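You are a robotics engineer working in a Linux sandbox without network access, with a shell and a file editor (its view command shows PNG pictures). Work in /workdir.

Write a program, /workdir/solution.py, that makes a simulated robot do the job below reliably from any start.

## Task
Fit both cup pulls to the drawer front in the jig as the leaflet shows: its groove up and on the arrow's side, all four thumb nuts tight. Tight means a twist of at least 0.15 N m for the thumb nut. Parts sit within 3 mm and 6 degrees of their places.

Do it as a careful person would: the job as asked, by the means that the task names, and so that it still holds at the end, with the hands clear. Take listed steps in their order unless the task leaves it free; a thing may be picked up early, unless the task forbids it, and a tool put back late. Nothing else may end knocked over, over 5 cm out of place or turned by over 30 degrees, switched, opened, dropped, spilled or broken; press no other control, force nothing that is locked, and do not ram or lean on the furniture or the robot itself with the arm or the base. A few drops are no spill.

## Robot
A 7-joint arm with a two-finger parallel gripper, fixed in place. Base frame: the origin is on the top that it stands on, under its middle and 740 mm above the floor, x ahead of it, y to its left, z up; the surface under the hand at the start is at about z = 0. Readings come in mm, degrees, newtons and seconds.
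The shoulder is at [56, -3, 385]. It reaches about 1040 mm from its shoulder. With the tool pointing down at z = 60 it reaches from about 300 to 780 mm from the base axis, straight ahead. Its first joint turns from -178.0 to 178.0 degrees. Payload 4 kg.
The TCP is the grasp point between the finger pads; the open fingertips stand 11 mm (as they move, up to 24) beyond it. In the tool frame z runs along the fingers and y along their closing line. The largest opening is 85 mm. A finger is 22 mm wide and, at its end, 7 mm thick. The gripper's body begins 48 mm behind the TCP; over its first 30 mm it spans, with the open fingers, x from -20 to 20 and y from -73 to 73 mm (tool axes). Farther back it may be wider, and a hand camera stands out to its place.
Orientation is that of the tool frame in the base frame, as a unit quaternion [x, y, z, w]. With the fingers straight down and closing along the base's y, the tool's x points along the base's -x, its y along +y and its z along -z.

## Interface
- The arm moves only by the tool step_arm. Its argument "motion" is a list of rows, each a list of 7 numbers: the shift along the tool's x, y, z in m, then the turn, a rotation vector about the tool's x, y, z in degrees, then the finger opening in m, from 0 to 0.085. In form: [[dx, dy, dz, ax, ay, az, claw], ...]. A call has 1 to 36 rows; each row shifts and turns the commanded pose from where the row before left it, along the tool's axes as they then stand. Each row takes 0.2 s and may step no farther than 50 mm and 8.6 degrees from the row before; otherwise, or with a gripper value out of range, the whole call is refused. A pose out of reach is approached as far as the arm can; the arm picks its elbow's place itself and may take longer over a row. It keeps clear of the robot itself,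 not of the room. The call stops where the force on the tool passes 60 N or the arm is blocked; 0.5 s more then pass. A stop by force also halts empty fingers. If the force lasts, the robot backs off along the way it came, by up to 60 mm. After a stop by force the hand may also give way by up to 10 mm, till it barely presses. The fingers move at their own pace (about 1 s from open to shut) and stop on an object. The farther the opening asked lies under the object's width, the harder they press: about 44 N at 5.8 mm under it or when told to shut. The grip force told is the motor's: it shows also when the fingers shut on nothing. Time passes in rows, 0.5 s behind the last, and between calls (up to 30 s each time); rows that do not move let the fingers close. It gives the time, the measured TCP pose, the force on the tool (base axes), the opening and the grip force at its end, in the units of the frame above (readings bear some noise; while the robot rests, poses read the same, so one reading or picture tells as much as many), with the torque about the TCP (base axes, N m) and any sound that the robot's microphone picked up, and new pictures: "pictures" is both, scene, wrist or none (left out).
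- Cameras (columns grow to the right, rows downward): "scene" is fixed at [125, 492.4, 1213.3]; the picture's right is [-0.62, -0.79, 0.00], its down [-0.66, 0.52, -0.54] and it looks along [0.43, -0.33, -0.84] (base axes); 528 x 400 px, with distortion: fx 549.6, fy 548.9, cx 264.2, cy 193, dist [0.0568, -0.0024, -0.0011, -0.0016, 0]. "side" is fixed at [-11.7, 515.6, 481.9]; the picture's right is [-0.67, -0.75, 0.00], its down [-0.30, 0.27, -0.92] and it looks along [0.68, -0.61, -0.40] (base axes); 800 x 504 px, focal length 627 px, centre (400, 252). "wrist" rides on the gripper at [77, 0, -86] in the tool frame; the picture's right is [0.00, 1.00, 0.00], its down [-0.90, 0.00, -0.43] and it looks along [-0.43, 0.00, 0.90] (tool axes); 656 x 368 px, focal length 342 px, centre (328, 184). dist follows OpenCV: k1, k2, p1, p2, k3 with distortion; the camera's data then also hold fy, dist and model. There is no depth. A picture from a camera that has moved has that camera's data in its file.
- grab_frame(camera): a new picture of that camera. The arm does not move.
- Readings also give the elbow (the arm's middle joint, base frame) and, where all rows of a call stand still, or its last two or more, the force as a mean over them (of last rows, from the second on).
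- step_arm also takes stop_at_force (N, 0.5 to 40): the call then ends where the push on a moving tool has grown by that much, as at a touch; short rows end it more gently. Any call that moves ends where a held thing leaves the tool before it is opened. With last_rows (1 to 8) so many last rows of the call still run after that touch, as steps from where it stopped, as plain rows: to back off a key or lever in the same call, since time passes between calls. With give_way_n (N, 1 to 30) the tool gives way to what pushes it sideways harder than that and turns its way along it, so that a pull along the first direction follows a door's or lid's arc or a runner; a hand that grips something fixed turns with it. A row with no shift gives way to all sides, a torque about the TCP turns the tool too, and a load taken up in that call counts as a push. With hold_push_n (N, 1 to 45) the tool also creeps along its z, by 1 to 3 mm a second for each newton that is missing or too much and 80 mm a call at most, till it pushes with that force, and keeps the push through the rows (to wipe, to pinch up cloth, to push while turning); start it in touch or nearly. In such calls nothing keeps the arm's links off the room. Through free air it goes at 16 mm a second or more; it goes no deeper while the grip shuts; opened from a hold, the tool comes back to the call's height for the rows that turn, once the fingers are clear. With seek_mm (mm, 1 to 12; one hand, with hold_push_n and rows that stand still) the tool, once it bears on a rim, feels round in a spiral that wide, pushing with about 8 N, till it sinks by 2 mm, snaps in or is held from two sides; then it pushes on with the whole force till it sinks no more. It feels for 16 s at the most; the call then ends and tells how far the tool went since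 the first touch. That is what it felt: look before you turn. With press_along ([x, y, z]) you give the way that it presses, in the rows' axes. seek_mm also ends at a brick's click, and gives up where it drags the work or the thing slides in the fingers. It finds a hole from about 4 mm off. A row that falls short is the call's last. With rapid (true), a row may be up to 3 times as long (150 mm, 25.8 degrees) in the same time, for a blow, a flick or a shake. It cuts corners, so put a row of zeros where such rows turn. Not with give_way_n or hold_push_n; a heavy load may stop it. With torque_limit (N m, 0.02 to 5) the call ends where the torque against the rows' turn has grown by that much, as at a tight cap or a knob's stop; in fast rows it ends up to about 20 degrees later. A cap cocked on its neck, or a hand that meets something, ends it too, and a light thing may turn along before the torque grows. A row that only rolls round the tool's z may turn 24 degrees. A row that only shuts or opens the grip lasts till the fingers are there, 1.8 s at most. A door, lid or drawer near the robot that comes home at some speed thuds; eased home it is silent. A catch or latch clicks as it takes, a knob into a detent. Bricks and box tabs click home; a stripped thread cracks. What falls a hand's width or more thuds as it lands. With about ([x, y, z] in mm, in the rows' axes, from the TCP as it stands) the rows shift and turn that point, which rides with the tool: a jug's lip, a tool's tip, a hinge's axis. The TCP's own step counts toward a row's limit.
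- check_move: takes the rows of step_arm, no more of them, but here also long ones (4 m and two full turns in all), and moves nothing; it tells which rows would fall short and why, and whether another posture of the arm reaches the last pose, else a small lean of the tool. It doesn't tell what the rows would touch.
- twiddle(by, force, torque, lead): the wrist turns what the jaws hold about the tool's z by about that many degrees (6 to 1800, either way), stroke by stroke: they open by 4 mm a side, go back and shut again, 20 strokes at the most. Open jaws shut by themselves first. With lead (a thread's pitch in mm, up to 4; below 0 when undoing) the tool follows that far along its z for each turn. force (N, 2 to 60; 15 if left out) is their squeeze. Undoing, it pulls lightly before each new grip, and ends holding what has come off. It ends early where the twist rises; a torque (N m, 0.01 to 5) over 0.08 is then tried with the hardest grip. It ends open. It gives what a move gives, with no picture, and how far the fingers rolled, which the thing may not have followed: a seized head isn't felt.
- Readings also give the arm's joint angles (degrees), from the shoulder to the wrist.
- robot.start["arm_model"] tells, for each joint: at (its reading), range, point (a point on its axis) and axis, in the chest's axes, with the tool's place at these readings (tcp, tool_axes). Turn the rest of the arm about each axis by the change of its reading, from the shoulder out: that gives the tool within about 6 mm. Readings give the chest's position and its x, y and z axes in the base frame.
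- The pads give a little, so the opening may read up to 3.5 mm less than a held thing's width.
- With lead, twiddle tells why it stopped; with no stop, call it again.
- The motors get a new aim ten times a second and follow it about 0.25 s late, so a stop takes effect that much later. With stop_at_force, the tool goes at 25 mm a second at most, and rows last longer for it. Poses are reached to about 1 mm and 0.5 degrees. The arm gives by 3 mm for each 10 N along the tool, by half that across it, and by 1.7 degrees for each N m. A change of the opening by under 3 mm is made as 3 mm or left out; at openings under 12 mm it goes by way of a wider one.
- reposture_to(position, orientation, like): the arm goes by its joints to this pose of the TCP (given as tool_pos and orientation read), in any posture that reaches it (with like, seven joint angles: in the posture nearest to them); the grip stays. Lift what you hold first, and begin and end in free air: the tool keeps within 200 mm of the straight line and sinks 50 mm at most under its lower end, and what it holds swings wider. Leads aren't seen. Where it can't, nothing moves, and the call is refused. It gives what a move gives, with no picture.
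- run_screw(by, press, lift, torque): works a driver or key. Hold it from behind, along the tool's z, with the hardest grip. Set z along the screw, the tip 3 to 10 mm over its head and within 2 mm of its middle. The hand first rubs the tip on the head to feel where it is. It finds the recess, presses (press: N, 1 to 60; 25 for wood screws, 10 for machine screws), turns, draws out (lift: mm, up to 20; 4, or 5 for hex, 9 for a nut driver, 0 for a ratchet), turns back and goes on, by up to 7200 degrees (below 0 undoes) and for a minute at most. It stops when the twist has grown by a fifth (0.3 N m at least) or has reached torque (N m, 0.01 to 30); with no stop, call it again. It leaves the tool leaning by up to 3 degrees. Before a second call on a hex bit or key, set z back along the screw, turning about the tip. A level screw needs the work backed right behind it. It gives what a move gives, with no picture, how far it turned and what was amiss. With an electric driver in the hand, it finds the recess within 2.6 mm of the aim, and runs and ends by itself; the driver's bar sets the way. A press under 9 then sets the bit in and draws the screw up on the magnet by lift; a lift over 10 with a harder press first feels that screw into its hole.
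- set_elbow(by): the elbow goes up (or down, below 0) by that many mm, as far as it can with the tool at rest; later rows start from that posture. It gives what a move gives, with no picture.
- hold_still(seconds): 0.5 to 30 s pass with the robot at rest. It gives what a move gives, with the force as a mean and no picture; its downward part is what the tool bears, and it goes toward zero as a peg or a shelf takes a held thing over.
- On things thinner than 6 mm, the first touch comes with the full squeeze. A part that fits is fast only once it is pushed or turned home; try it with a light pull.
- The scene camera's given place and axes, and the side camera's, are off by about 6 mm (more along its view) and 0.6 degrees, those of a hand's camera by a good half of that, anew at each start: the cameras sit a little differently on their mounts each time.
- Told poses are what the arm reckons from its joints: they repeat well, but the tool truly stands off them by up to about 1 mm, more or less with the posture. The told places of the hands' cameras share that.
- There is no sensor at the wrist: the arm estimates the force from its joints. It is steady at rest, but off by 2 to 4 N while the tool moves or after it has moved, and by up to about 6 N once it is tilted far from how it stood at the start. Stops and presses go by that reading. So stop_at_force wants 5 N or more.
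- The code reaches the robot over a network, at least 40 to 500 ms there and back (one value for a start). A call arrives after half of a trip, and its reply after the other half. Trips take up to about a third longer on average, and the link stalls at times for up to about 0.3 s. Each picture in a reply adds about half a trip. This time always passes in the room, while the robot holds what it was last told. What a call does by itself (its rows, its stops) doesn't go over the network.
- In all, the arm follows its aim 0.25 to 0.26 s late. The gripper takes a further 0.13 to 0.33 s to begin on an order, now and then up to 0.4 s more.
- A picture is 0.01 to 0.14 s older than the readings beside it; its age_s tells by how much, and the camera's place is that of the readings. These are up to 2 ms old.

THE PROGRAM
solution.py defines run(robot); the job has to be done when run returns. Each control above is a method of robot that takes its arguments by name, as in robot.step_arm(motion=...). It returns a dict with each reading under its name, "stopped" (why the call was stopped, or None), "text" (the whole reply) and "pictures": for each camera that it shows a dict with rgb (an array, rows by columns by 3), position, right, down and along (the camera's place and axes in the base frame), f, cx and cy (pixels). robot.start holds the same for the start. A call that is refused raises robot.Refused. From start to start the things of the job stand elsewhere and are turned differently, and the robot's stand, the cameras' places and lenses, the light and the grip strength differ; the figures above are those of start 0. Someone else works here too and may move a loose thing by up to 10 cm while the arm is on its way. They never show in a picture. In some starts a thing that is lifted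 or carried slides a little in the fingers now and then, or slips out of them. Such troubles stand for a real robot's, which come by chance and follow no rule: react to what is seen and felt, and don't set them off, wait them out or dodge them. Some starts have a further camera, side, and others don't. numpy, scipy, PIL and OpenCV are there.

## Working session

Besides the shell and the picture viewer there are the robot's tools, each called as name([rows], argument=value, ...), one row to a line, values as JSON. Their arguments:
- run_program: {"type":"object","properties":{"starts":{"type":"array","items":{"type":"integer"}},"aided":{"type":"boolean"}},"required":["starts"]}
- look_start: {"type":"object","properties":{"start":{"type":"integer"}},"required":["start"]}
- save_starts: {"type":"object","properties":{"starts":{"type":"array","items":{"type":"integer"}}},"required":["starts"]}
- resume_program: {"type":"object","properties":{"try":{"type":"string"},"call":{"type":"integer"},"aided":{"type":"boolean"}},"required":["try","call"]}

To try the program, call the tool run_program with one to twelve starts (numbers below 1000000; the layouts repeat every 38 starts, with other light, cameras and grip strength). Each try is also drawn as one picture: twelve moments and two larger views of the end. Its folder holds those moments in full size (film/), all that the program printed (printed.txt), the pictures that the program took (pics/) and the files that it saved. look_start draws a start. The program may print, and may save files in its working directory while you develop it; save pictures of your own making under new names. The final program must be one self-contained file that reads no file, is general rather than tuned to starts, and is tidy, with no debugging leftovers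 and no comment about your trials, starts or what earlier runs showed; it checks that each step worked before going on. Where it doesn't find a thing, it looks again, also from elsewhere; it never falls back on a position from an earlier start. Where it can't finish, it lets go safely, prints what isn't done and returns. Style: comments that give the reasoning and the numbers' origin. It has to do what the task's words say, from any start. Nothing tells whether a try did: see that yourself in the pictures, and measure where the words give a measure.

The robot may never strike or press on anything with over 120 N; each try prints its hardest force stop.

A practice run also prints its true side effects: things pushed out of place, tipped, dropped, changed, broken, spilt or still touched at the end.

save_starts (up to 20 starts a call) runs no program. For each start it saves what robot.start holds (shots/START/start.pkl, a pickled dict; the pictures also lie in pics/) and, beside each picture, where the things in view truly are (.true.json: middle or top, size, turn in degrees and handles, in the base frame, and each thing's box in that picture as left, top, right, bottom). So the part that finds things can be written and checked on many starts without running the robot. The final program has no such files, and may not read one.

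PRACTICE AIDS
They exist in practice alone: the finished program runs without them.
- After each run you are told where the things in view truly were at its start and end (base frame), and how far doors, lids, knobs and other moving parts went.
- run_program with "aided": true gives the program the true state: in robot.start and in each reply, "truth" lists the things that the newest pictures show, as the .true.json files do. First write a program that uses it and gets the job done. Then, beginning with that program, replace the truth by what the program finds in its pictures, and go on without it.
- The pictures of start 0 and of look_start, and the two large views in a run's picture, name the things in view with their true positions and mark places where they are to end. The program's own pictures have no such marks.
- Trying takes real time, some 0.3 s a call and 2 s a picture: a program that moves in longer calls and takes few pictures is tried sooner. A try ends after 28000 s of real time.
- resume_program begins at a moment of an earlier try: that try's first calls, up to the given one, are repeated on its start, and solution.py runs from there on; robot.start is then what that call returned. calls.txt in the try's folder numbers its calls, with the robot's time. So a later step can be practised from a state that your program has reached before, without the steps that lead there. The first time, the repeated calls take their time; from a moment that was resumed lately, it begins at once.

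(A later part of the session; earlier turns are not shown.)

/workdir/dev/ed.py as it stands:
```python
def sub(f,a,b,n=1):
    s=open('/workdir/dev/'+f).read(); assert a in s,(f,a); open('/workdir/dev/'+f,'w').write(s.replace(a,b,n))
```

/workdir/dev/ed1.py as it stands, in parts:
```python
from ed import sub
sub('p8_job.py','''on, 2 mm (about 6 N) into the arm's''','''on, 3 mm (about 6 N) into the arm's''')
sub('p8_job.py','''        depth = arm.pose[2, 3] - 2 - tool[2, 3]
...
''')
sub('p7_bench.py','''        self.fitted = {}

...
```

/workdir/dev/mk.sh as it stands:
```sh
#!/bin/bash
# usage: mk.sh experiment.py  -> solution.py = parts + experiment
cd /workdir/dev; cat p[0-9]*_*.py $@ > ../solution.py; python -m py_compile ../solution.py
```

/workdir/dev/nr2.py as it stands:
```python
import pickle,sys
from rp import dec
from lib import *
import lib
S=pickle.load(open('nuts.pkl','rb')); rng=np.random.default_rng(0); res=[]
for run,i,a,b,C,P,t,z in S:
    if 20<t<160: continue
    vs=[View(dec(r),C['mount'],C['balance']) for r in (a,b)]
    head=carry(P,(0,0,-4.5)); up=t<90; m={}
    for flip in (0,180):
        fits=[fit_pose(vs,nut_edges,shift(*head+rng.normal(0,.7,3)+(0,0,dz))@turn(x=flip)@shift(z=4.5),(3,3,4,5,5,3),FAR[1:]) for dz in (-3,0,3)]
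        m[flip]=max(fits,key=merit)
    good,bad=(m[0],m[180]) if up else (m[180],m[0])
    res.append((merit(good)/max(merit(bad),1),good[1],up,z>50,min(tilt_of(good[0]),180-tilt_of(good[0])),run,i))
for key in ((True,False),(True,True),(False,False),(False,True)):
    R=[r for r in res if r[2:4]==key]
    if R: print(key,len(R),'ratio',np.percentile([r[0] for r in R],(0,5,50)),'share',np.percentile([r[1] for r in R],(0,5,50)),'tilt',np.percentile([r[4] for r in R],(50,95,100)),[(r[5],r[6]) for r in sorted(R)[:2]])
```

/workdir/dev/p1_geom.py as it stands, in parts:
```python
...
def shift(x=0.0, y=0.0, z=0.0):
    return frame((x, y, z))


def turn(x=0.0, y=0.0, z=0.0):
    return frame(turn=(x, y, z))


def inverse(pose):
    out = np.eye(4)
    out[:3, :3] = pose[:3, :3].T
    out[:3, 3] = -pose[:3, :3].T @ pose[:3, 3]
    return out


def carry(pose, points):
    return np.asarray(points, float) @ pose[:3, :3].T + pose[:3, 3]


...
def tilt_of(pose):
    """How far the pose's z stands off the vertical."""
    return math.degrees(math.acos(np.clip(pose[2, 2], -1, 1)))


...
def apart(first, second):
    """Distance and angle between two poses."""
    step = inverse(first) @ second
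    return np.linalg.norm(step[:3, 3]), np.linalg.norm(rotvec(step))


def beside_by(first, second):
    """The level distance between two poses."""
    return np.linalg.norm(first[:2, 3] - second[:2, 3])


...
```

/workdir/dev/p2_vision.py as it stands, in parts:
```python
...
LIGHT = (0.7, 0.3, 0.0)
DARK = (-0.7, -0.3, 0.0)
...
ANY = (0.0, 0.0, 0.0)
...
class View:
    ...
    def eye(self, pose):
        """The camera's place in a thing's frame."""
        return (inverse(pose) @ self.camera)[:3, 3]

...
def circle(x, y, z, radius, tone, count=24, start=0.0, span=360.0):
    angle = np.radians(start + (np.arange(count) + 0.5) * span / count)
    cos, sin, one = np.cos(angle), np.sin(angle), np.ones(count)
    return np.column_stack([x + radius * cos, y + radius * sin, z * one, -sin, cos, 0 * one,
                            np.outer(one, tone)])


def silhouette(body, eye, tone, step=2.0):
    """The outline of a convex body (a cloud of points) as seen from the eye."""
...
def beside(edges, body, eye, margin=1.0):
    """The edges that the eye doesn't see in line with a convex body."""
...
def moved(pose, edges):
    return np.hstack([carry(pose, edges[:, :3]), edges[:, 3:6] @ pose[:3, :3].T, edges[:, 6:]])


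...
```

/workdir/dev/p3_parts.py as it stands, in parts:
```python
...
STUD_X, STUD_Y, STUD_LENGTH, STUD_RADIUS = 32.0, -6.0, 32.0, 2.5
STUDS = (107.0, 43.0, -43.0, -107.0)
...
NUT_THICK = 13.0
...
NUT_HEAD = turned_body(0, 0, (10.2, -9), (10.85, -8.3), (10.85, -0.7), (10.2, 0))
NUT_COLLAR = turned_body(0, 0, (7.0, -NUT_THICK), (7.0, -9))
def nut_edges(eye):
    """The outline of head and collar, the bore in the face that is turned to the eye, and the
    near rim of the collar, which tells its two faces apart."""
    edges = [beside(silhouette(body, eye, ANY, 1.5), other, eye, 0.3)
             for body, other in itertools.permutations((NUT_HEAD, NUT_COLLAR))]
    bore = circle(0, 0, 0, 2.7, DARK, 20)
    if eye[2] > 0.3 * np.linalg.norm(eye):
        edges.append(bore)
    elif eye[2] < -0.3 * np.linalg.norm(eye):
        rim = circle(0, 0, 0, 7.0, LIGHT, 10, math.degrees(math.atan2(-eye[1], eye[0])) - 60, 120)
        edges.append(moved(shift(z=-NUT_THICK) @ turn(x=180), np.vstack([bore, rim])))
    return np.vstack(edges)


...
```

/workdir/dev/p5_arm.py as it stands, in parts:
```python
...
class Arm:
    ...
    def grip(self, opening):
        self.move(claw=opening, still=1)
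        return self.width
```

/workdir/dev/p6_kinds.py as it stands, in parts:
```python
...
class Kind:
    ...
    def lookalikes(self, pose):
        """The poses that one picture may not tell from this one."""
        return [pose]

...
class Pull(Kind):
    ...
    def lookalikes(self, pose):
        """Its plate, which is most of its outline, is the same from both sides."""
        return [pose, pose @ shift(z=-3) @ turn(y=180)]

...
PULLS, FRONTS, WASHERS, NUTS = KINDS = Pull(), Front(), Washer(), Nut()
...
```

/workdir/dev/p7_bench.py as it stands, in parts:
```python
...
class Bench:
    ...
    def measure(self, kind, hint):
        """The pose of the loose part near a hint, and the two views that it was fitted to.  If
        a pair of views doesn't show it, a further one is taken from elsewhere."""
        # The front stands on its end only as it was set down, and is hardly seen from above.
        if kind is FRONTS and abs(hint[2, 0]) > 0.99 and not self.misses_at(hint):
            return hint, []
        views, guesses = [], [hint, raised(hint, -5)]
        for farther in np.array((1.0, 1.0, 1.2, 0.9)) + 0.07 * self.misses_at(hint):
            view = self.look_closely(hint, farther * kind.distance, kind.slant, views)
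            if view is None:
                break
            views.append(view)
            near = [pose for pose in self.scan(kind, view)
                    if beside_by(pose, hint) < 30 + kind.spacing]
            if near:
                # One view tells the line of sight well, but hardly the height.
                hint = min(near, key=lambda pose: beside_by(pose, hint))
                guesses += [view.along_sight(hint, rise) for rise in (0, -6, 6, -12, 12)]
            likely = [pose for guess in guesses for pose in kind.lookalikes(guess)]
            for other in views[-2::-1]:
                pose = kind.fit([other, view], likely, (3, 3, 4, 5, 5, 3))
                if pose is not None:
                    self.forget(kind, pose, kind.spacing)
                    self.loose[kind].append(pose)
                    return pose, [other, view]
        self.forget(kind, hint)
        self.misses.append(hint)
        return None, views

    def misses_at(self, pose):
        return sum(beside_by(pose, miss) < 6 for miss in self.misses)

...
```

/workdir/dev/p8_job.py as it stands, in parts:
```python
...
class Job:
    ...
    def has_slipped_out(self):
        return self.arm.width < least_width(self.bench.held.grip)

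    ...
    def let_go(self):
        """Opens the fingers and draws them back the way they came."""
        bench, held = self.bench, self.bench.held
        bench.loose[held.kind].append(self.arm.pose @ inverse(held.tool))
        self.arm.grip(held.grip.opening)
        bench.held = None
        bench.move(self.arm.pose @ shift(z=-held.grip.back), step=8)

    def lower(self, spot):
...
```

```bash
cd /workdir/dev; cp p3_parts.py /tmp/p3.bak; cat > /tmp/e.py <<'E'
from ed import sub
sub('p3_parts.py','''    """The outline of head and collar, the bore in the face that is turned to the eye, and the
    near rim of the collar, which tells its two faces apart."""
    edges = [beside(silhouette(body, eye, ANY, 1.5), other, eye, 0.3)
             for body, other in itertools.permutations((NUT_HEAD, NUT_COLLAR))]
    bore = circle(0, 0, 0, 2.7, DARK, 20)
    if eye[2] > 0.3 * np.linalg.norm(eye):
        edges.append(bore)
    elif eye[2] < -0.3 * np.linalg.norm(eye):
        rim = circle(0, 0, 0, 7.0, LIGHT, 10, math.degrees(math.atan2(-eye[1], eye[0])) - 60, 120)
        edges.append(moved(shift(z=-NUT_THICK) @ turn(x=180), np.vstack([bore, rim])))
    return np.vstack(edges)
''','''    """The outline of head and collar and, in the face that is turned to the eye, the bore and
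    the near rim, which tells the two faces apart."""
    edges = [beside(silhouette(body, eye, ANY, 1.5), other, eye, 0.3)
             for body, other in itertools.permutations((NUT_HEAD, NUT_COLLAR))]
    for face, radius, tone in ((shift(), 10.5, ANY), (shift(z=-NUT_THICK) @ turn(x=180), 7, LIGHT)):
        x, y, z = carry(inverse(face), eye)
        if z > 0.3 * np.linalg.norm(eye):
            rim = circle(0, 0, 0, radius, tone, round(1.5 * radius),
                         math.degrees(math.atan2(y, x)) - 60, 120)
            edges.append(moved(face, np.vstack([circle(0, 0, 0, 2.7, DARK, 20), rim])))
    return np.vstack(edges)
''')
E
PYTHONPATH=.:$PYTHONPATH python /tmp/e.py; head -30 lib.py; time python nr2.py
```

```text
import glob,sys
_src=''.join(open(f).read() for f in sorted(glob.glob('/workdir/dev/p[0-9]*_*.py')))
exec(compile(_src,'parts','exec'))
from PIL import Image
def draw(view,items,scale=2,crop=None,gain=1.0,mask=True):
    im=np.clip(view.rgb*gain,0,255).astype(np.uint8)
    if mask: im=np.where(view.free[...,None]>0,im,im//2+np.uint8([0,0,50]))
    im=cv2.resize(np.ascontiguousarray(im),None,fx=scale,fy=scale,interpolation=cv2.INTER_CUBIC)
    for pose,model,*c in items:
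        e=model((inverse(pose)@view.camera)[:3,3]) if callable(model) else model
        for u,v in (view.project(carry(pose,e[:,:3]))+.5)*scale-.5:
            if abs(u)<9999 and abs(v)<9999: cv2.circle(im,(int(round(u*8)),int(round(v*8))),8,c[0] if c else (0,255,0),-1,shift=3)
    if crop: im=im[int(crop[1]*scale):int(crop[3]*scale),int(crop[0]*scale):int(crop[2]*scale)]
    return im
def tile(ims,cols,path):
    h=max(i.shape[0] for i in ims); w=max(i.shape[1] for i in ims)
    M=np.zeros((h*((len(ims)+cols-1)//cols),w*cols,3),np.uint8)
    for k,i in enumerate(ims): M[h*(k//cols):h*(k//cols)+i.shape[0],w*(k%cols):w*(k%cols)+i.shape[1]]=i
    Image.fromarray(M).save('/workdir/v/'+path)
np.set_printoptions(precision=2,suppress=True,linewidth=160)
(True, False) 93 ratio [1.47 1.6  1.84] share [0.66 0.83 0.92] tilt [0.79 2.62 4.98] [('025_start42', 198), ('035_start31', 216)]
(True, True) 65 ratio [1.12 1.46 1.79] share [0.65 0.68 0.84] tilt [1.71 3.66 6.14] [('025_start36', 301), ('035_start43', 377)]
(False, False) 4 ratio [1.34 1.34 1.36] share [0.93 0.93 0.97] tilt [1.01 1.07 1.07] [('024_start22', 258), ('024_start22', 247)]
real	0m24.992s
user	0m24.534s
sys	0m0.376s
```

```bash
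cd /workdir/dev; cat > /tmp/e.py <<'E'
from ed import sub
sub('p7_bench.py','''            likely = [pose for guess in guesses for pose in kind.lookalikes(guess)]
''','''            # A nut on a stud has been put there the right way up.
            likely = [pose for guess in guesses for pose in kind.lookalikes(guess)
                      if not (kind is NUTS and tilt_of(pose) > 90 and self.over_stud(pose))]
''')
sub('p7_bench.py','''    def misses_at(self, pose):''','''    def over_stud(self, pose):
        return any(beside_by(pose, self.jig @ shift(x, STUD_Y)) < 8 for x in STUDS)

    def misses_at(self, pose):''')
sub('p8_job.py','''        bench, held = self.bench, self.bench.held
        if held and self.has_slipped_out():
''','''        bench, held = self.bench, self.bench.held
        if held:
            # Fingers that have just lost a part need a moment to shut.
            self.arm.grip(0)
        if held and self.has_slipped_out():
''')
E
PYTHONPATH=.:$PYTHONPATH python /tmp/e.py; ./mk.sh xl.py
```

```text
(no output)
```

run_program(starts=[57,58,59,60,61,62,63,64,65,66,67,68])

```text
start 57: the program ran to its end; ended at 1597 s after 318 calls; force stops 0; side effects: none; picture: runs/036_start57/film.png
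truly, at the start (base frame, mm): drawer front middle [650.0, -43.0, 27.0], turned -180.0 degrees; copper cup pull middle [915.0, 10.0, 41.0], turned -180.0 degrees; copper cup pull middle [915.0, 125.0, 41.0], turned -180.0 degrees; thick washer middle [415.0, -10.0, 19.0], turned -180.0 degrees; thick washer middle [355.0, -10.0, 19.0], turned -180.0 degrees; thick washer middle [415.0, 45.0, 19.0], turned -180.0 degrees; thick washer middle [355.0, 45.0, 19.0], turned -180.0 degrees; thumb nut middle [415.0, 115.0, 16.0], turned 180.0 degrees; thumb nut middle [355.0, 115.0, 16.0], turned 180.0 degrees; thumb nut middle [415.0, 175.0, 16.0], turned 180.0 degrees; thumb nut middle [355.0, 175.0, 16.0], turned 180.0 degrees; pull jig middle [650.0, 60.0, 32.0], turned -180.0 degrees; drawer project board middle [650.0, 80.0, 19.0], turned -180.0 degrees
truly, at the end (base frame, mm): drawer front middle [651.0, 59.0, 63.0], turned -180.0 degrees; copper cup pull middle [725.0, 60.0, 57.0], turned 180.0 degrees; copper cup pull middle [575.0, 60.0, 57.0], turned 180.0 degrees; thick washer middle [693.0, 53.0, 72.0], turned -165.0 degrees; thick washer middle [543.0, 54.0, 72.0], turned -164.0 degrees; thick washer middle [757.0, 53.0, 72.0], turned -166.0 degrees; thick washer middle [608.0, 53.0, 72.0], turned -164.0 degrees; thumb nut middle [757.0, 54.0, 80.0], turned 150.0 degrees; thumb nut middle [607.0, 54.0, 80.0], turned 149.0 degrees; thumb nut middle [693.0, 54.0, 80.0], turned 157.0 degrees; thumb nut middle [543.0, 54.0, 80.0], turned 135.0 degrees; pull jig middle [650.0, 60.0, 32.0], turned 180.0 degrees; drawer project board middle [650.0, 80.0, 19.0], turned 180.0 degrees
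Setback: a move fell short (stopped in row 6: the held thing left the tool; the commanded pose is now the measured one).
Done.

start 58: the program ran to its end; ended at 2232 s after 361 calls; force stops 0; side effects: none; picture: runs/036_start58/film.png
truly, at the start (base frame, mm): drawer front middle [600.0, -143.0, 27.0], turned -180.0 degrees; copper cup pull middle [865.0, -90.0, 41.0], turned -180.0 degrees; copper cup pull middle [865.0, 25.0, 41.0], turned -180.0 degrees; thick washer middle [365.0, -110.0, 19.0], turned -180.0 degrees; thick washer middle [305.0, -110.0, 19.0], turned -180.0 degrees; thick washer middle [365.0, -55.0, 19.0], turned -180.0 degrees; thick washer middle [305.0, -55.0, 19.0], turned -180.0 degrees; thumb nut middle [365.0, 15.0, 16.0], turned 180.0 degrees; thumb nut middle [305.0, 15.0, 16.0], turned 180.0 degrees; thumb nut middle [365.0, 75.0, 16.0], turned 180.0 degrees; thumb nut middle [305.0, 75.0, 16.0], turned 180.0 degrees; pull jig middle [600.0, -40.0, 32.0], turned -180.0 degrees; drawer project board middle [600.0, -20.0, 19.0], turned -180.0 degrees
truly, at the end (base frame, mm): drawer front middle [600.0, -40.0, 63.0], turned 180.0 degrees; copper cup pull middle [675.0, -41.0, 57.0], turned 179.0 degrees; copper cup pull middle [525.0, -39.0, 57.0], turned 179.0 degrees; thick washer middle [643.0, -47.0, 72.0], turned -172.0 degrees; thick washer middle [493.0, -45.0, 72.0], turned 165.0 degrees; thick washer middle [707.0, -47.0, 72.0], turned 179.0 degrees; thick washer middle [557.0, -46.0, 72.0], turned 158.0 degrees; thumb nut middle [707.0, -47.0, 80.0], turned 148.0 degrees; thumb nut middle [557.0, -45.0, 80.0], turned 134.0 degrees; thumb nut middle [643.0, -46.0, 80.0], turned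 117.0 degrees; thumb nut middle [493.0, -44.0, 80.0], turned 114.0 degrees; pull jig middle [600.0, -40.0, 32.0], turned 179.0 degrees; drawer project board middle [600.0, -20.0, 19.0], turned 180.0 degrees
Setback: a move fell short (stopped in row 2: the held thing left the tool; the commanded pose is now the measured one).
Setback: a move fell short (stopped in row 2: the held thing left the tool; the commanded pose is now the measured one).
Done.

start 59: the program ran to its end; ended at 1536 s after 307 calls; force stops 0; side effects: none; picture: runs/036_start59/film.png
truly, at the start (base frame, mm): drawer front middle [600.0, -193.0, 27.0], turned -180.0 degrees; copper cup pull middle [865.0, -140.0, 41.0], turned -180.0 degrees; copper cup pull middle [865.0, -25.0, 41.0], turned -180.0 degrees; thick washer middle [365.0, -160.0, 19.0], turned -180.0 degrees; thick washer middle [305.0, -160.0, 19.0], turned -180.0 degrees; thick washer middle [365.0, -105.0, 19.0], turned -180.0 degrees; thick washer middle [305.0, -105.0, 19.0], turned -180.0 degrees; thumb nut middle [365.0, -35.0, 16.0], turned 180.0 degrees; thumb nut middle [305.0, -35.0, 16.0], turned 180.0 degrees; thumb nut middle [365.0, 25.0, 16.0], turned 180.0 degrees; thumb nut middle [300.0, 14.0, 16.0], turned 81.0 degrees; drawer leaflet middle [568.0, -390.0, 133.0], turned -175.0 degrees; pull jig middle [600.0, -90.0, 32.0], turned -180.0 degrees; drawer project board middle [600.0, -70.0, 19.0], turned -180.0 degrees
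truly, at the end (base frame, mm): drawer front middle [600.0, -90.0, 63.0], turned -180.0 degrees; copper cup pull middle [674.0, -90.0, 57.0], turned 180.0 degrees; copper cup pull middle [525.0, -90.0, 57.0], turned 179.0 degrees; thick washer middle [642.0, -96.0, 72.0], turned -174.0 degrees; thick washer middle [493.0, -96.0, 72.0], turned 165.0 degrees; thick washer middle [706.0, -96.0, 72.0], turned 176.0 degrees; thick washer middle [557.0, -97.0, 72.0], turned 164.0 degrees; thumb nut middle [706.0, -97.0, 80.0], turned 163.0 degrees; thumb nut middle [557.0, -96.0, 80.0], turned 151.0 degrees; thumb nut middle [642.0, -96.0, 80.0], turned 134.0 degrees; thumb nut middle [493.0, -96.0, 80.0], turned 36.0 degrees; pull jig middle [600.0, -90.0, 32.0], turned 180.0 degrees; drawer project board middle [600.0, -70.0, 19.0], turned 180.0 degrees
Done.

start 60: the program ran to its end; ended at 1597 s after 302 calls; force stops 0; side effects: none; picture: runs/036_start60/film.png
truly, at the start (base frame, mm): drawer front middle [650.0, -143.0, 27.0], turned -180.0 degrees; copper cup pull middle [915.0, -90.0, 41.0], turned -180.0 degrees; copper cup pull middle [915.0, 25.0, 41.0], turned -180.0 degrees; thick washer middle [415.0, -110.0, 19.0], turned -180.0 degrees; thick washer middle [355.0, -110.0, 19.0], turned -180.0 degrees; thick washer middle [415.0, -55.0, 19.0], turned -180.0 degrees; thick washer middle [355.0, -55.0, 19.0], turned -180.0 degrees; thumb nut middle [415.0, 15.0, 16.0], turned 180.0 degrees; thumb nut middle [355.0, 15.0, 16.0], turned 180.0 degrees; thumb nut middle [415.0, 75.0, 16.0], turned 180.0 degrees; thumb nut middle [355.0, 75.0, 16.0], turned 180.0 degrees; drawer leaflet middle [664.0, -362.0, 133.0],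 turned -176.0 degrees
truly, at the end (base frame, mm): drawer front middle [650.0, -40.0, 63.0], turned -180.0 degrees; copper cup pull middle [724.0, -40.0, 57.0], turned 180.0 degrees; copper cup pull middle [575.0, -40.0, 57.0], turned 179.0 degrees; thick washer middle [693.0, -47.0, 72.0], turned -180.0 degrees; thick washer middle [543.0, -46.0, 72.0], turned 167.0 degrees; thick washer middle [757.0, -46.0, 72.0], turned -170.0 degrees; thick washer middle [607.0, -47.0, 72.0], turned -179.0 degrees; thumb nut middle [756.0, -46.0, 80.0], turned 150.0 degrees; thumb nut middle [692.0, -46.0, 80.0], turned 148.0 degrees; thumb nut middle [607.0, -46.0, 80.0], turned 134.0 degrees; thumb nut middle [543.0, -46.0, 80.0], turned 118.0 degrees; pull jig middle [650.0, -40.0, 32.0], turned 180.0 degrees; drawer project board middle [650.0, -20.0, 19.0], turned 180.0 degrees
Done.

start 61: the program ran to its end; ended at 1480 s after 294 calls; force stops 0; side effects: none; picture: runs/036_start61/film.png
truly, at the start (base frame, mm): drawer front middle [650.0, -193.0, 27.0], turned -180.0 degrees; copper cup pull middle [915.0, -140.0, 41.0], turned -180.0 degrees; copper cup pull middle [915.0, -25.0, 41.0], turned -180.0 degrees; thick washer middle [415.0, -160.0, 19.0], turned -180.0 degrees; thick washer middle [355.0, -160.0, 19.0], turned -180.0 degrees; thick washer middle [415.0, -105.0, 19.0], turned -180.0 degrees; thick washer middle [355.0, -105.0, 19.0], turned -180.0 degrees; thumb nut middle [415.0, -35.0, 16.0], turned 180.0 degrees; thumb nut middle [355.0, -35.0, 16.0], turned 180.0 degrees; thumb nut middle [428.0, 37.0, 16.0], turned 158.0 degrees; thumb nut middle [355.0, 25.0, 16.0], turned 180.0 degrees; drawer leaflet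 middle [728.0, -396.0, 133.0], turned -168.0 degrees
truly, at the end (base frame, mm): drawer front middle [650.0, -90.0, 63.0], turned -180.0 degrees; copper cup pull middle [724.0, -90.0, 57.0], turned -180.0 degrees; copper cup pull middle [574.0, -90.0, 57.0], turned 180.0 degrees; thick washer middle [693.0, -96.0, 72.0], turned 179.0 degrees; thick washer middle [543.0, -96.0, 72.0], turned 164.0 degrees; thick washer middle [757.0, -95.0, 72.0], turned -180.0 degrees; thick washer middle [607.0, -97.0, 72.0], turned -179.0 degrees; thumb nut middle [692.0, -96.0, 80.0], turned 158.0 degrees; thumb nut middle [606.0, -96.0, 80.0], turned 156.0 degrees; thumb nut middle [756.0, -96.0, 80.0], turned 128.0 degrees; thumb nut middle [542.0, -96.0, 80.0], turned 134.0 degrees; pull jig middle [650.0, -90.0, 32.0], turned 180.0 degrees; drawer project board middle [650.0, -70.0, 19.0], turned 180.0 degrees
Done.

start 62: the program ran to its end; ended at 1572 s after 312 calls; force stops 0; side effects: none; picture: runs/036_start62/film.png
truly, at the start (base frame, mm): drawer front middle [650.0, -193.0, 27.0], turned -180.0 degrees; copper cup pull middle [915.0, -140.0, 41.0], turned -180.0 degrees; copper cup pull middle [915.0, -25.0, 41.0], turned -180.0 degrees; thick washer middle [415.0, -160.0, 19.0], turned -180.0 degrees; thick washer middle [355.0, -160.0, 19.0], turned -180.0 degrees; thick washer middle [415.0, -105.0, 19.0], turned -180.0 degrees; thick washer middle [355.0, -105.0, 19.0], turned -180.0 degrees; thumb nut middle [411.0, -20.0, 16.0], turned 5.0 degrees; thumb nut middle [355.0, -35.0, 16.0], turned 180.0 degrees; thumb nut middle [415.0, 25.0, 16.0], turned 180.0 degrees; thumb nut middle [337.0, 9.0, 16.0], turned -75.0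 degrees; pull jig middle [650.0, -90.0, 32.0], turned -180.0 degrees; drawer project board middle [650.0, -70.0, 19.0], turned -180.0 degrees
truly, at the end (base frame, mm): drawer front middle [650.0, -89.0, 63.0], turned 180.0 degrees; copper cup pull middle [724.0, -91.0, 57.0], turned 180.0 degrees; copper cup pull middle [574.0, -90.0, 57.0], turned 180.0 degrees; thick washer middle [692.0, -97.0, 72.0], turned 166.0 degrees; thick washer middle [542.0, -95.0, 72.0], turned 166.0 degrees; thick washer middle [756.0, -96.0, 72.0], turned 165.0 degrees; thick washer middle [607.0, -95.0, 72.0], turned 165.0 degrees; thumb nut middle [756.0, -97.0, 80.0], turned -41.0 degrees; thumb nut middle [606.0, -96.0, 80.0], turned 135.0 degrees; thumb nut middle [692.0, -96.0, 80.0], turned 129.0 degrees; thumb nut middle [542.0, -95.0, 80.0], turned -121.0 degrees; pull jig middle [650.0, -90.0, 32.0], turned 180.0 degrees; drawer project board middle [650.0, -70.0, 19.0], turned 180.0 degrees
Setback: a move fell short (stopped in row 2: the held thing left the tool; the commanded pose is now the measured one).
Done.

start 63: the program ran to its end; ended at 1565 s after 299 calls; force stops 0; side effects: none; picture: runs/036_start63/film.png
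truly, at the start (base frame, mm): drawer front middle [650.0, -93.0, 27.0], turned -180.0 degrees; copper cup pull middle [915.0, -40.0, 41.0], turned -180.0 degrees; copper cup pull middle [915.0, 75.0, 41.0], turned -180.0 degrees; thick washer middle [415.0, -60.0, 19.0], turned -180.0 degrees; thick washer middle [355.0, -60.0, 19.0], turned -180.0 degrees; thick washer middle [415.0, -5.0, 19.0], turned -180.0 degrees; thick washer middle [355.0, -5.0, 19.0], turned -180.0 degrees; thumb nut middle [415.0, 65.0, 16.0], turned 180.0 degrees; thumb nut middle [355.0, 65.0, 16.0], turned 180.0 degrees; thumb nut middle [415.0, 125.0, 16.0], turned 180.0 degrees; thumb nut middle [368.0, 127.0, 16.0], turned -84.0 degrees; pull jig middle [650.0, 10.0, 32.0], turned -180.0 degrees; drawer project board middle [650.0, 30.0, 19.0], turned -180.0 degrees; drawer leaflet middle [616.0, -284.0, 133.0], turned -175.0 degrees
truly, at the end (base frame, mm): drawer front middle [651.0, 10.0, 63.0], turned -179.0 degrees; copper cup pull middle [725.0, 10.0, 57.0], turned -180.0 degrees; copper cup pull middle [575.0, 9.0, 57.0], turned 180.0 degrees; thick washer middle [693.0, 4.0, 72.0], turned -177.0 degrees; thick washer middle [543.0, 3.0, 72.0], turned 173.0 degrees; thick washer middle [757.0, 4.0, 72.0], turned 175.0 degrees; thick washer middle [607.0, 3.0, 72.0], turned -179.0 degrees; thumb nut middle [757.0, 4.0, 80.0], turned 135.0 degrees; thumb nut middle [543.0, 4.0, 80.0], turned 126.0 degrees; thumb nut middle [607.0, 3.0, 80.0], turned 135.0 degrees; thumb nut middle [693.0, 4.0, 80.0], turned -129.0 degrees; pull jig middle [650.0, 10.0, 32.0], turned 180.0 degrees; drawer project board middle [650.0, 30.0, 19.0], turned 180.0 degrees
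Done.

start 64: the program ran to its end; ended at 1889 s after 409 calls; force stops 0; side effects: none; picture: runs/036_start64/film.png
truly, at the start (base frame, mm): drawer front middle [650.0, -143.0, 27.0], turned -180.0 degrees; copper cup pull middle [915.0, -90.0, 41.0], turned -180.0 degrees; copper cup pull middle [915.0, 25.0, 41.0], turned -180.0 degrees; thick washer middle [415.0, -110.0, 19.0], turned -180.0 degrees; thick washer middle [355.0, -110.0, 19.0], turned -180.0 degrees; thick washer middle [415.0, -55.0, 19.0], turned -180.0 degrees; thick washer middle [355.0, -55.0, 19.0], turned -180.0 degrees; thumb nut middle [415.0, 15.0, 16.0], turned 180.0 degrees; thumb nut middle [355.0, 15.0, 16.0], turned 180.0 degrees; thumb nut middle [415.0, 75.0, 16.0], turned 180.0 degrees; thumb nut middle [355.0, 75.0, 16.0], turned 180.0 degrees; pull jig middle [650.0, -40.0, 32.0], turned -180.0 degrees; drawer project board middle [650.0, -20.0, 19.0], turned -180.0 degrees
truly, at the end (base frame, mm): drawer front middle [650.0, -41.0, 63.0], turned -180.0 degrees; copper cup pull middle [725.0, -40.0, 57.0], turned 179.0 degrees; copper cup pull middle [575.0, -41.0, 57.0], turned 180.0 degrees; thick washer middle [693.0, -47.0, 72.0], turned -145.0 degrees; thick washer middle [543.0, -47.0, 72.0], turned 180.0 degrees; thick washer middle [757.0, -47.0, 72.0], turned -173.0 degrees; thick washer middle [607.0, -47.0, 72.0], turned 155.0 degrees; thumb nut middle [757.0, -46.0, 80.0], turned 141.0 degrees; thumb nut middle [607.0, -47.0, 80.0], turned 142.0 degrees; thumb nut middle [693.0, -46.0, 80.0], turned 139.0 degrees; thumb nut middle [543.0, -47.0, 80.0], turned 131.0 degrees; pull jig middle [650.0, -40.0, 32.0], turned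 180.0 degrees; drawer project board middle [650.0, -20.0, 19.0], turned 180.0 degrees
Setback: a move fell short (stopped in row 6: the held thing left the tool; the commanded pose is now the measured one).
Setback: the drawer front at +0 mm along the jig doesn't go in.
Done.

start 65: the program ran to its end; ended at 1555 s after 290 calls; force stops 0; side effects: none; picture: runs/036_start65/film.png
truly, at the start (base frame, mm): drawer front middle [600.0, -193.0, 27.0], turned -180.0 degrees; copper cup pull middle [865.0, -140.0, 41.0], turned -180.0 degrees; copper cup pull middle [865.0, -25.0, 41.0], turned -180.0 degrees; thick washer middle [365.0, -160.0, 19.0], turned -180.0 degrees; thick washer middle [305.0, -160.0, 19.0], turned -180.0 degrees; thick washer middle [365.0, -105.0, 19.0], turned -180.0 degrees; thick washer middle [305.0, -105.0, 19.0], turned -180.0 degrees; thumb nut middle [365.0, -35.0, 16.0], turned 180.0 degrees; thumb nut middle [305.0, -35.0, 16.0], turned 180.0 degrees; thumb nut middle [365.0, 25.0, 16.0], turned 180.0 degrees; thumb nut middle [305.0, 25.0, 16.0], turned 180.0 degrees; pull jig middle [600.0, -90.0, 32.0], turned -180.0 degrees; drawer project board middle [600.0, -70.0, 19.0], turned -180.0 degrees; drawer leaflet middle [596.0, -402.0, 133.0], turned -177.0 degrees
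truly, at the end (base frame, mm): drawer front middle [600.0, -90.0, 63.0], turned -179.0 degrees; copper cup pull middle [674.0, -90.0, 57.0], turned -180.0 degrees; copper cup pull middle [524.0, -90.0, 57.0], turned 180.0 degrees; thick washer middle [642.0, -96.0, 72.0], turned 173.0 degrees; thick washer middle [493.0, -97.0, 72.0], turned 162.0 degrees; thick washer middle [706.0, -95.0, 72.0], turned 165.0 degrees; thick washer middle [557.0, -97.0, 72.0], turned 168.0 degrees; thumb nut middle [706.0, -96.0, 80.0], turned 146.0 degrees; thumb nut middle [556.0, -97.0, 80.0], turned 152.0 degrees; thumb nut middle [642.0, -96.0, 80.0], turned 126.0 degrees; thumb nut middle [492.0, -96.0, 80.0], turned 126.0 degrees; pull jig middle [600.0, -90.0, 32.0], turned 180.0 degrees; drawer project board middle [600.0, -70.0, 19.0], turned 180.0 degrees
Done.

start 66: the program ran to its end; ended at 2235 s after 362 calls; force stops 0; side effects: none; picture: runs/036_start66/film.png
truly, at the start (base frame, mm): drawer front middle [600.0, -143.0, 27.0], turned -180.0 degrees; copper cup pull middle [865.0, -90.0, 41.0], turned -180.0 degrees; copper cup pull middle [865.0, 25.0, 41.0], turned -180.0 degrees; thick washer middle [365.0, -110.0, 19.0], turned -180.0 degrees; thick washer middle [305.0, -110.0, 19.0], turned -180.0 degrees; thick washer middle [365.0, -55.0, 19.0], turned -180.0 degrees; thick washer middle [305.0, -55.0, 19.0], turned -180.0 degrees; thumb nut middle [373.0, 9.0, 16.0], turned -94.0 degrees; thumb nut middle [305.0, 15.0, 16.0], turned 180.0 degrees; thumb nut middle [380.0, 80.0, 16.0], turned -92.0 degrees; thumb nut middle [305.0, 75.0, 16.0], turned 180.0 degrees
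truly, at the end (base frame, mm): drawer front middle [600.0, -40.0, 63.0], turned 180.0 degrees; copper cup pull middle [674.0, -40.0, 57.0], turned 179.0 degrees; copper cup pull middle [524.0, -39.0, 57.0], turned 179.0 degrees; thick washer middle [642.0, -46.0, 72.0], turned 171.0 degrees; thick washer middle [493.0, -45.0, 72.0], turned 165.0 degrees; thick washer middle [706.0, -46.0, 72.0], turned 165.0 degrees; thick washer middle [557.0, -46.0, 72.0], turned -178.0 degrees; thumb nut middle [706.0, -46.0, 80.0], turned -142.0 degrees; thumb nut middle [556.0, -46.0, 80.0], turned 121.0 degrees; thumb nut middle [642.0, -46.0, 80.0], turned -153.0 degrees; thumb nut middle [492.0, -45.0, 80.0], turned 125.0 degrees; pull jig middle [599.0, -39.0, 32.0], turned 179.0 degrees; drawer project board middle [600.0, -20.0, 19.0], turned 180.0 degrees
Setback: the thumb nut isn't seen where it was.
Done.

start 67: the program ran to its end; ended at 1601 s after 293 calls; force stops 0; side effects: none; picture: runs/036_start67/film.png
truly, at the start (base frame, mm): drawer front middle [600.0, -143.0, 27.0], turned -180.0 degrees; copper cup pull middle [865.0, -90.0, 41.0], turned -180.0 degrees; copper cup pull middle [865.0, 25.0, 41.0], turned -180.0 degrees; thick washer middle [365.0, -110.0, 19.0], turned -180.0 degrees; thick washer middle [305.0, -110.0, 19.0], turned -180.0 degrees; thick washer middle [365.0, -55.0, 19.0], turned -180.0 degrees; thick washer middle [305.0, -55.0, 19.0], turned -180.0 degrees; thumb nut middle [365.0, 15.0, 16.0], turned 180.0 degrees; thumb nut middle [305.0, 15.0, 16.0], turned 180.0 degrees; thumb nut middle [365.0, 75.0, 16.0], turned 180.0 degrees; thumb nut middle [313.0, 59.0, 16.0], turned 148.0 degrees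; pull jig middle [600.0, -40.0, 32.0], turned -180.0 degrees; drawer project board middle [600.0, -20.0, 19.0], turned -180.0 degrees
truly, at the end (base frame, mm): drawer front middle [600.0, -40.0, 63.0], turned -179.0 degrees; copper cup pull middle [674.0, -40.0, 57.0], turned -180.0 degrees; copper cup pull middle [525.0, -40.0, 57.0], turned 180.0 degrees; thick washer middle [643.0, -46.0, 72.0], turned -179.0 degrees; thick washer middle [493.0, -46.0, 72.0], turned 174.0 degrees; thick washer middle [707.0, -45.0, 72.0], turned -179.0 degrees; thick washer middle [557.0, -47.0, 72.0], turned -178.0 degrees; thumb nut middle [493.0, -46.0, 80.0], turned 143.0 degrees; thumb nut middle [642.0, -46.0, 80.0], turned 144.0 degrees; thumb nut middle [706.0, -46.0, 80.0], turned 137.0 degrees; thumb nut middle [557.0, -47.0, 80.0], turned 104.0 degrees; pull jig middle [600.0, -40.0, 32.0], turned 180.0 degrees; drawer project board middle [600.0, -20.0, 19.0], turned 180.0 degrees
Done.

start 68: the program ran to its end; ended at 1477 s after 293 calls; force stops 0; side effects: none; picture: runs/036_start68/film.png
truly, at the start (base frame, mm): drawer front middle [650.0, -143.0, 27.0], turned -180.0 degrees; copper cup pull middle [915.0, -90.0, 41.0], turned -180.0 degrees; copper cup pull middle [915.0, 25.0, 41.0], turned -180.0 degrees; thick washer middle [415.0, -110.0, 19.0], turned -180.0 degrees; thick washer middle [355.0, -110.0, 19.0], turned -180.0 degrees; thick washer middle [415.0, -55.0, 19.0], turned -180.0 degrees; thick washer middle [355.0, -55.0, 19.0], turned -180.0 degrees; thumb nut middle [415.0, 15.0, 16.0], turned 180.0 degrees; thumb nut middle [355.0, 15.0, 16.0], turned 180.0 degrees; thumb nut middle [406.0, 57.0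, 16.0], turned -160.0 degrees; thumb nut middle [355.0, 75.0, 16.0], turned 180.0 degrees; pull jig middle [650.0, -40.0, 32.0], turned -180.0 degrees; drawer project board middle [650.0, -20.0, 19.0], turned -180.0 degrees; drawer leaflet middle [588.0, -337.0, 133.0], turned -178.0 degrees
truly, at the end (base frame, mm): drawer front middle [651.0, -41.0, 63.0], turned -180.0 degrees; copper cup pull middle [725.0, -40.0, 57.0], turned 179.0 degrees; copper cup pull middle [575.0, -40.0, 57.0], turned 180.0 degrees; thick washer middle [693.0, -46.0, 72.0], turned 176.0 degrees; thick washer middle [543.0, -46.0, 72.0], turned -176.0 degrees; thick washer middle [757.0, -46.0, 72.0], turned 169.0 degrees; thick washer middle [607.0, -47.0, 72.0], turned 165.0 degrees; thumb nut middle [757.0, -46.0, 80.0], turned 176.0 degrees; thumb nut middle [607.0, -46.0, 80.0], turned 134.0 degrees; thumb nut middle [693.0, -46.0, 80.0], turned 140.0 degrees; thumb nut middle [543.0, -46.0, 80.0], turned 118.0 degrees; pull jig middle [650.0, -40.0, 32.0], turned 180.0 degrees; drawer project board middle [650.0, -20.0, 19.0], turned 180.0 degrees
Done.
```

```bash
cd /workdir; cp solution.py dev/old/sol_036.py; head -60 runs/036_start64/trace.txt; echo; grep -n -B6 -A14 SETBACK runs/036_start58/trace.txt | cut -c1-150 | head -70
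```

```text
#9 jig (649.6 -41.1 -0.8|-0.3 0.0 -0.0) mount (0.5 0.2 -1.1|-0.0 0.0 0.0)
#13 survey [2, 2, 5, 4] 2
#15 measure pull (914.5 -91.3 38.3|-0.7 0.9 0.7) 
#19  took lean 30 roll -6 w 42.0 cost 0
#21 SETBACK a move fell short (stopped in row 6: the held thing left the tool
#25 jig (649.6 -41.1 -0.8|-0.3 0.0 -0.0)
#29 measure pull None hint (814.6 -98.9 37.2|0.0 0.0 0.0)
#31 measure pull (897.9 -99.2 39.9|-13.6 33.3 4.3) 
#31  plan ('park', '(110.0 112.0 40.2|0.0 20.0 0.0)')
#35  took lean 27 roll 10 w 4.4 cost 150
#43 measure pull (749.5 60.8 28.5|-7.5 3.1 29.0) 
#47  took lean 29 roll -78 w 68.8 cost 40
#51  seat (-0.1 0.4 0.1|0.0 0.0 -0.0)
#58  rub True
#59  in (0.7 0.1 -0.0|-0.2 -0.4 0.0)
#64 measure pull (724.9 -40.5 53.8|-0.1 0.3 -1.2) 
#64  sits True (0.2 1.0 0.2|0.2 0.3 -1.2)
#66 measure pull (914.9 23.7 38.5|-0.5 0.4 0.3) 
#70  took lean 25 roll 2 w 41.6 cost 0
#74  seat (0.6 -0.7 -0.2|-0.1 -0.0 -0.0)
#79  in (0.7 -0.4 0.7|-0.0 -0.1 -0.0)
#84 measure pull (575.1 -40.6 53.8|-0.1 0.3 -0.9) 
#84  sits True (0.5 0.0 0.0|0.2 0.3 -0.9)
#86 measure front (649.9 -143.9 34.4|-0.3 0.1 -0.1) 
#90  took lean 0 roll -13 w 58.0 cost 0
#93  seat (0.5 0.6 0.0|0.4 -0.0 0.0)
#107  rub False
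#111  seat (0.5 0.6 0.0|0.4 -0.0 0.0)
#128  rub False
#132  seat (0.5 0.6 0.0|0.4 -0.0 0.0)
#149  rub False
#150 SETBACK the drawer front at +0 mm along the jig doesn't go in
#159 jig (649.6 -41.1 -0.8|-0.3 0.0 -0.0)
#161 measure pull (724.6 -40.5 53.6|0.1 -0.3 -0.3) 
#161  sits True (-0.1 1.0 -0.1|0.4 -0.3 -0.3)
#163 measure pull (574.7 -41.0 54.1|-0.1 -0.2 -0.6) 
#163  sits True (0.1 -0.4 0.3|0.3 -0.3 -0.6)
#165 measure front (650.2 71.1 24.9|-0.5 0.0 0.1) 
#169  took lean 0 roll 7 w 58.0 cost 0
#172  seat (-0.0 0.3 0.0|0.5 -0.0 0.0)
#175  in (0.8 0.2 1.5|0.7 -0.4 0.2)
#180 measure front (649.3 -40.4 70.3|0.4 0.0 -0.2) 
#180  sits True (-0.3 0.7 0.6|0.7 -0.0 -0.2)
#182 measure washer (414.7 -56.2 19.7|-0.0 -0.7 0.2) 
#186  took lean 0 roll -5 w 17.9 cost 15
#188  seat (-0.0 1.0 0.0|0.3 -0.0 0.0)
#193  in (0.6 1.1 4.9|90.4 -0.1 -0.5)
#198 measure washer (757.2 -46.6 73.1|-0.0 1.4 0.0) 
#198  sits True (0.6 1.2 0.5|0.3 1.4 0.0)
#200 measure washer (414.7 -111.2 19.4|-0.0 -0.6 0.3) 
#204  took lean 0 roll -17 w 17.9 cost 0
#206  seat (0.4 0.5 0.0|0.3 -0.0 0.0)
#211  in (1.1 0.6 5.2|90.6 0.1 -0.4)
#216 measure washer (693.4 -47.2 73.2|90.2 -0.7 0.1) 
#216  sits True (0.7 0.2 0.5|90.6 -0.7 0.0)
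#218 measure washer (354.9 -56.2 19.7|-0.0 -0.8 0.7) 
#222  took lean 0 roll -15 w 17.9 cost 15
#224  seat (-0.1 -0.3 -0.0|0.3 -0.0 0.0)
#227  in (0.6 -0.1 4.6|90.3 0.2 -0.4)
#232 measure washer (606.6 -47.0 72.3|90.0 0.9 1.7) 

1-#9 jig (599.5 -40.2 0.1|-0.0 0.0 -0.0) mount (-0.4 -2.6 5.1|0.2 -0.0 0.2)
2-#13 survey [2, 1, 8, 4] 2
3-#15 measure pull (864.5 -90.3 38.9|0.2 -0.4 -0.8) 
4-#19  took lean 20 roll -6 w 41.7 cost 0
5:#20 SETBACK a move fell short (stopped in row 2: the held thing left the tool
6-#24 jig (599.5 -40.2 0.1|-0.0 0.0 -0.0)
7-#26 measure pull (867.0 -90.2 40.3|0.5 -1.9 -1.9) 
8-#30  took lean 17 roll -7 w 41.7 cost 0
9-#32  SLID (-0.5 0.2 0.7|0.3 -1.5 0.8)
10-#34  seat (0.1 0.1 -0.3|0.0 0.0 -0.0)
11-#39  in (0.5 0.3 1.1|0.2 0.2 0.0)
12-#44 measure pull (674.9 -39.8 54.5|0.2 0.5 -0.3) 
13-#44  sits True (0.4 0.5 -0.1|0.2 0.5 -0.3)
14-#46 measure pull (864.5 24.7 38.8|-0.1 -0.4 -0.6) 
15-#50  took lean 15 roll 2 w 41.7 cost 0
16-#54  SLID (-0.0 -0.1 1.2|-0.1 0.0 0.0)
17-#54  seat (0.2 0.3 0.1|-0.1 -0.0 -0.0)
18-#56  in (0.8 0.8 -0.7|-0.1 -0.1 -0.1)
19-#61 measure pull (524.9 -39.6 54.8|0.2 0.4 -0.6) 
20-#61  sits True (0.4 0.6 0.2|0.2 0.3 -0.6)
21-#63 measure front (599.6 -143.3 35.5|0.0 0.0 0.0) 
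22-#67  took lean 0 roll -15 w 55.2 cost 0
23:#68 SETBACK a move fell short (stopped in row 2: the held thing left the tool
24-#72 jig (599.5 -40.2 0.1|-0.0 0.0 -0.0)
25-#74 measure front (599.8 -143.2 35.5|-0.2 0.0 -0.1) 
26-#78  took lean 0 roll -15 w 58.0 cost 0
27-#81  seat (0.5 0.6 0.0|0.0 -0.0 0.0)
28-#86  in (0.9 1.1 0.9|-0.1 -0.3 0.2)
29-#91 measure front (600.1 -39.3 71.3|-0.2 0.0 -0.1) 
30-#91  sits True (0.5 0.9 0.7|-0.2 -0.0 -0.1)
31-#93 measure washer (364.8 -55.3 20.5|-0.0 -0.4 0.3) 
32-#97  took lean 0 roll -10 w 17.9 cost 0
33-#99  seat (0.4 0.2 0.0|0.0 -0.0 0.0)
34-#104  in (0.2 0.2 4.7|90.3 0.1 0.1)
35-#109 measure washer (707.0 -45.6 74.4|90.3 0.1 -0.2) 
36-#109  sits True (0.5 0.6 0.9|90.3 0.1 -0.2)
37-#111 measure washer (364.8 -110.0 20.8|-0.0 -1.0 0.6) 
```

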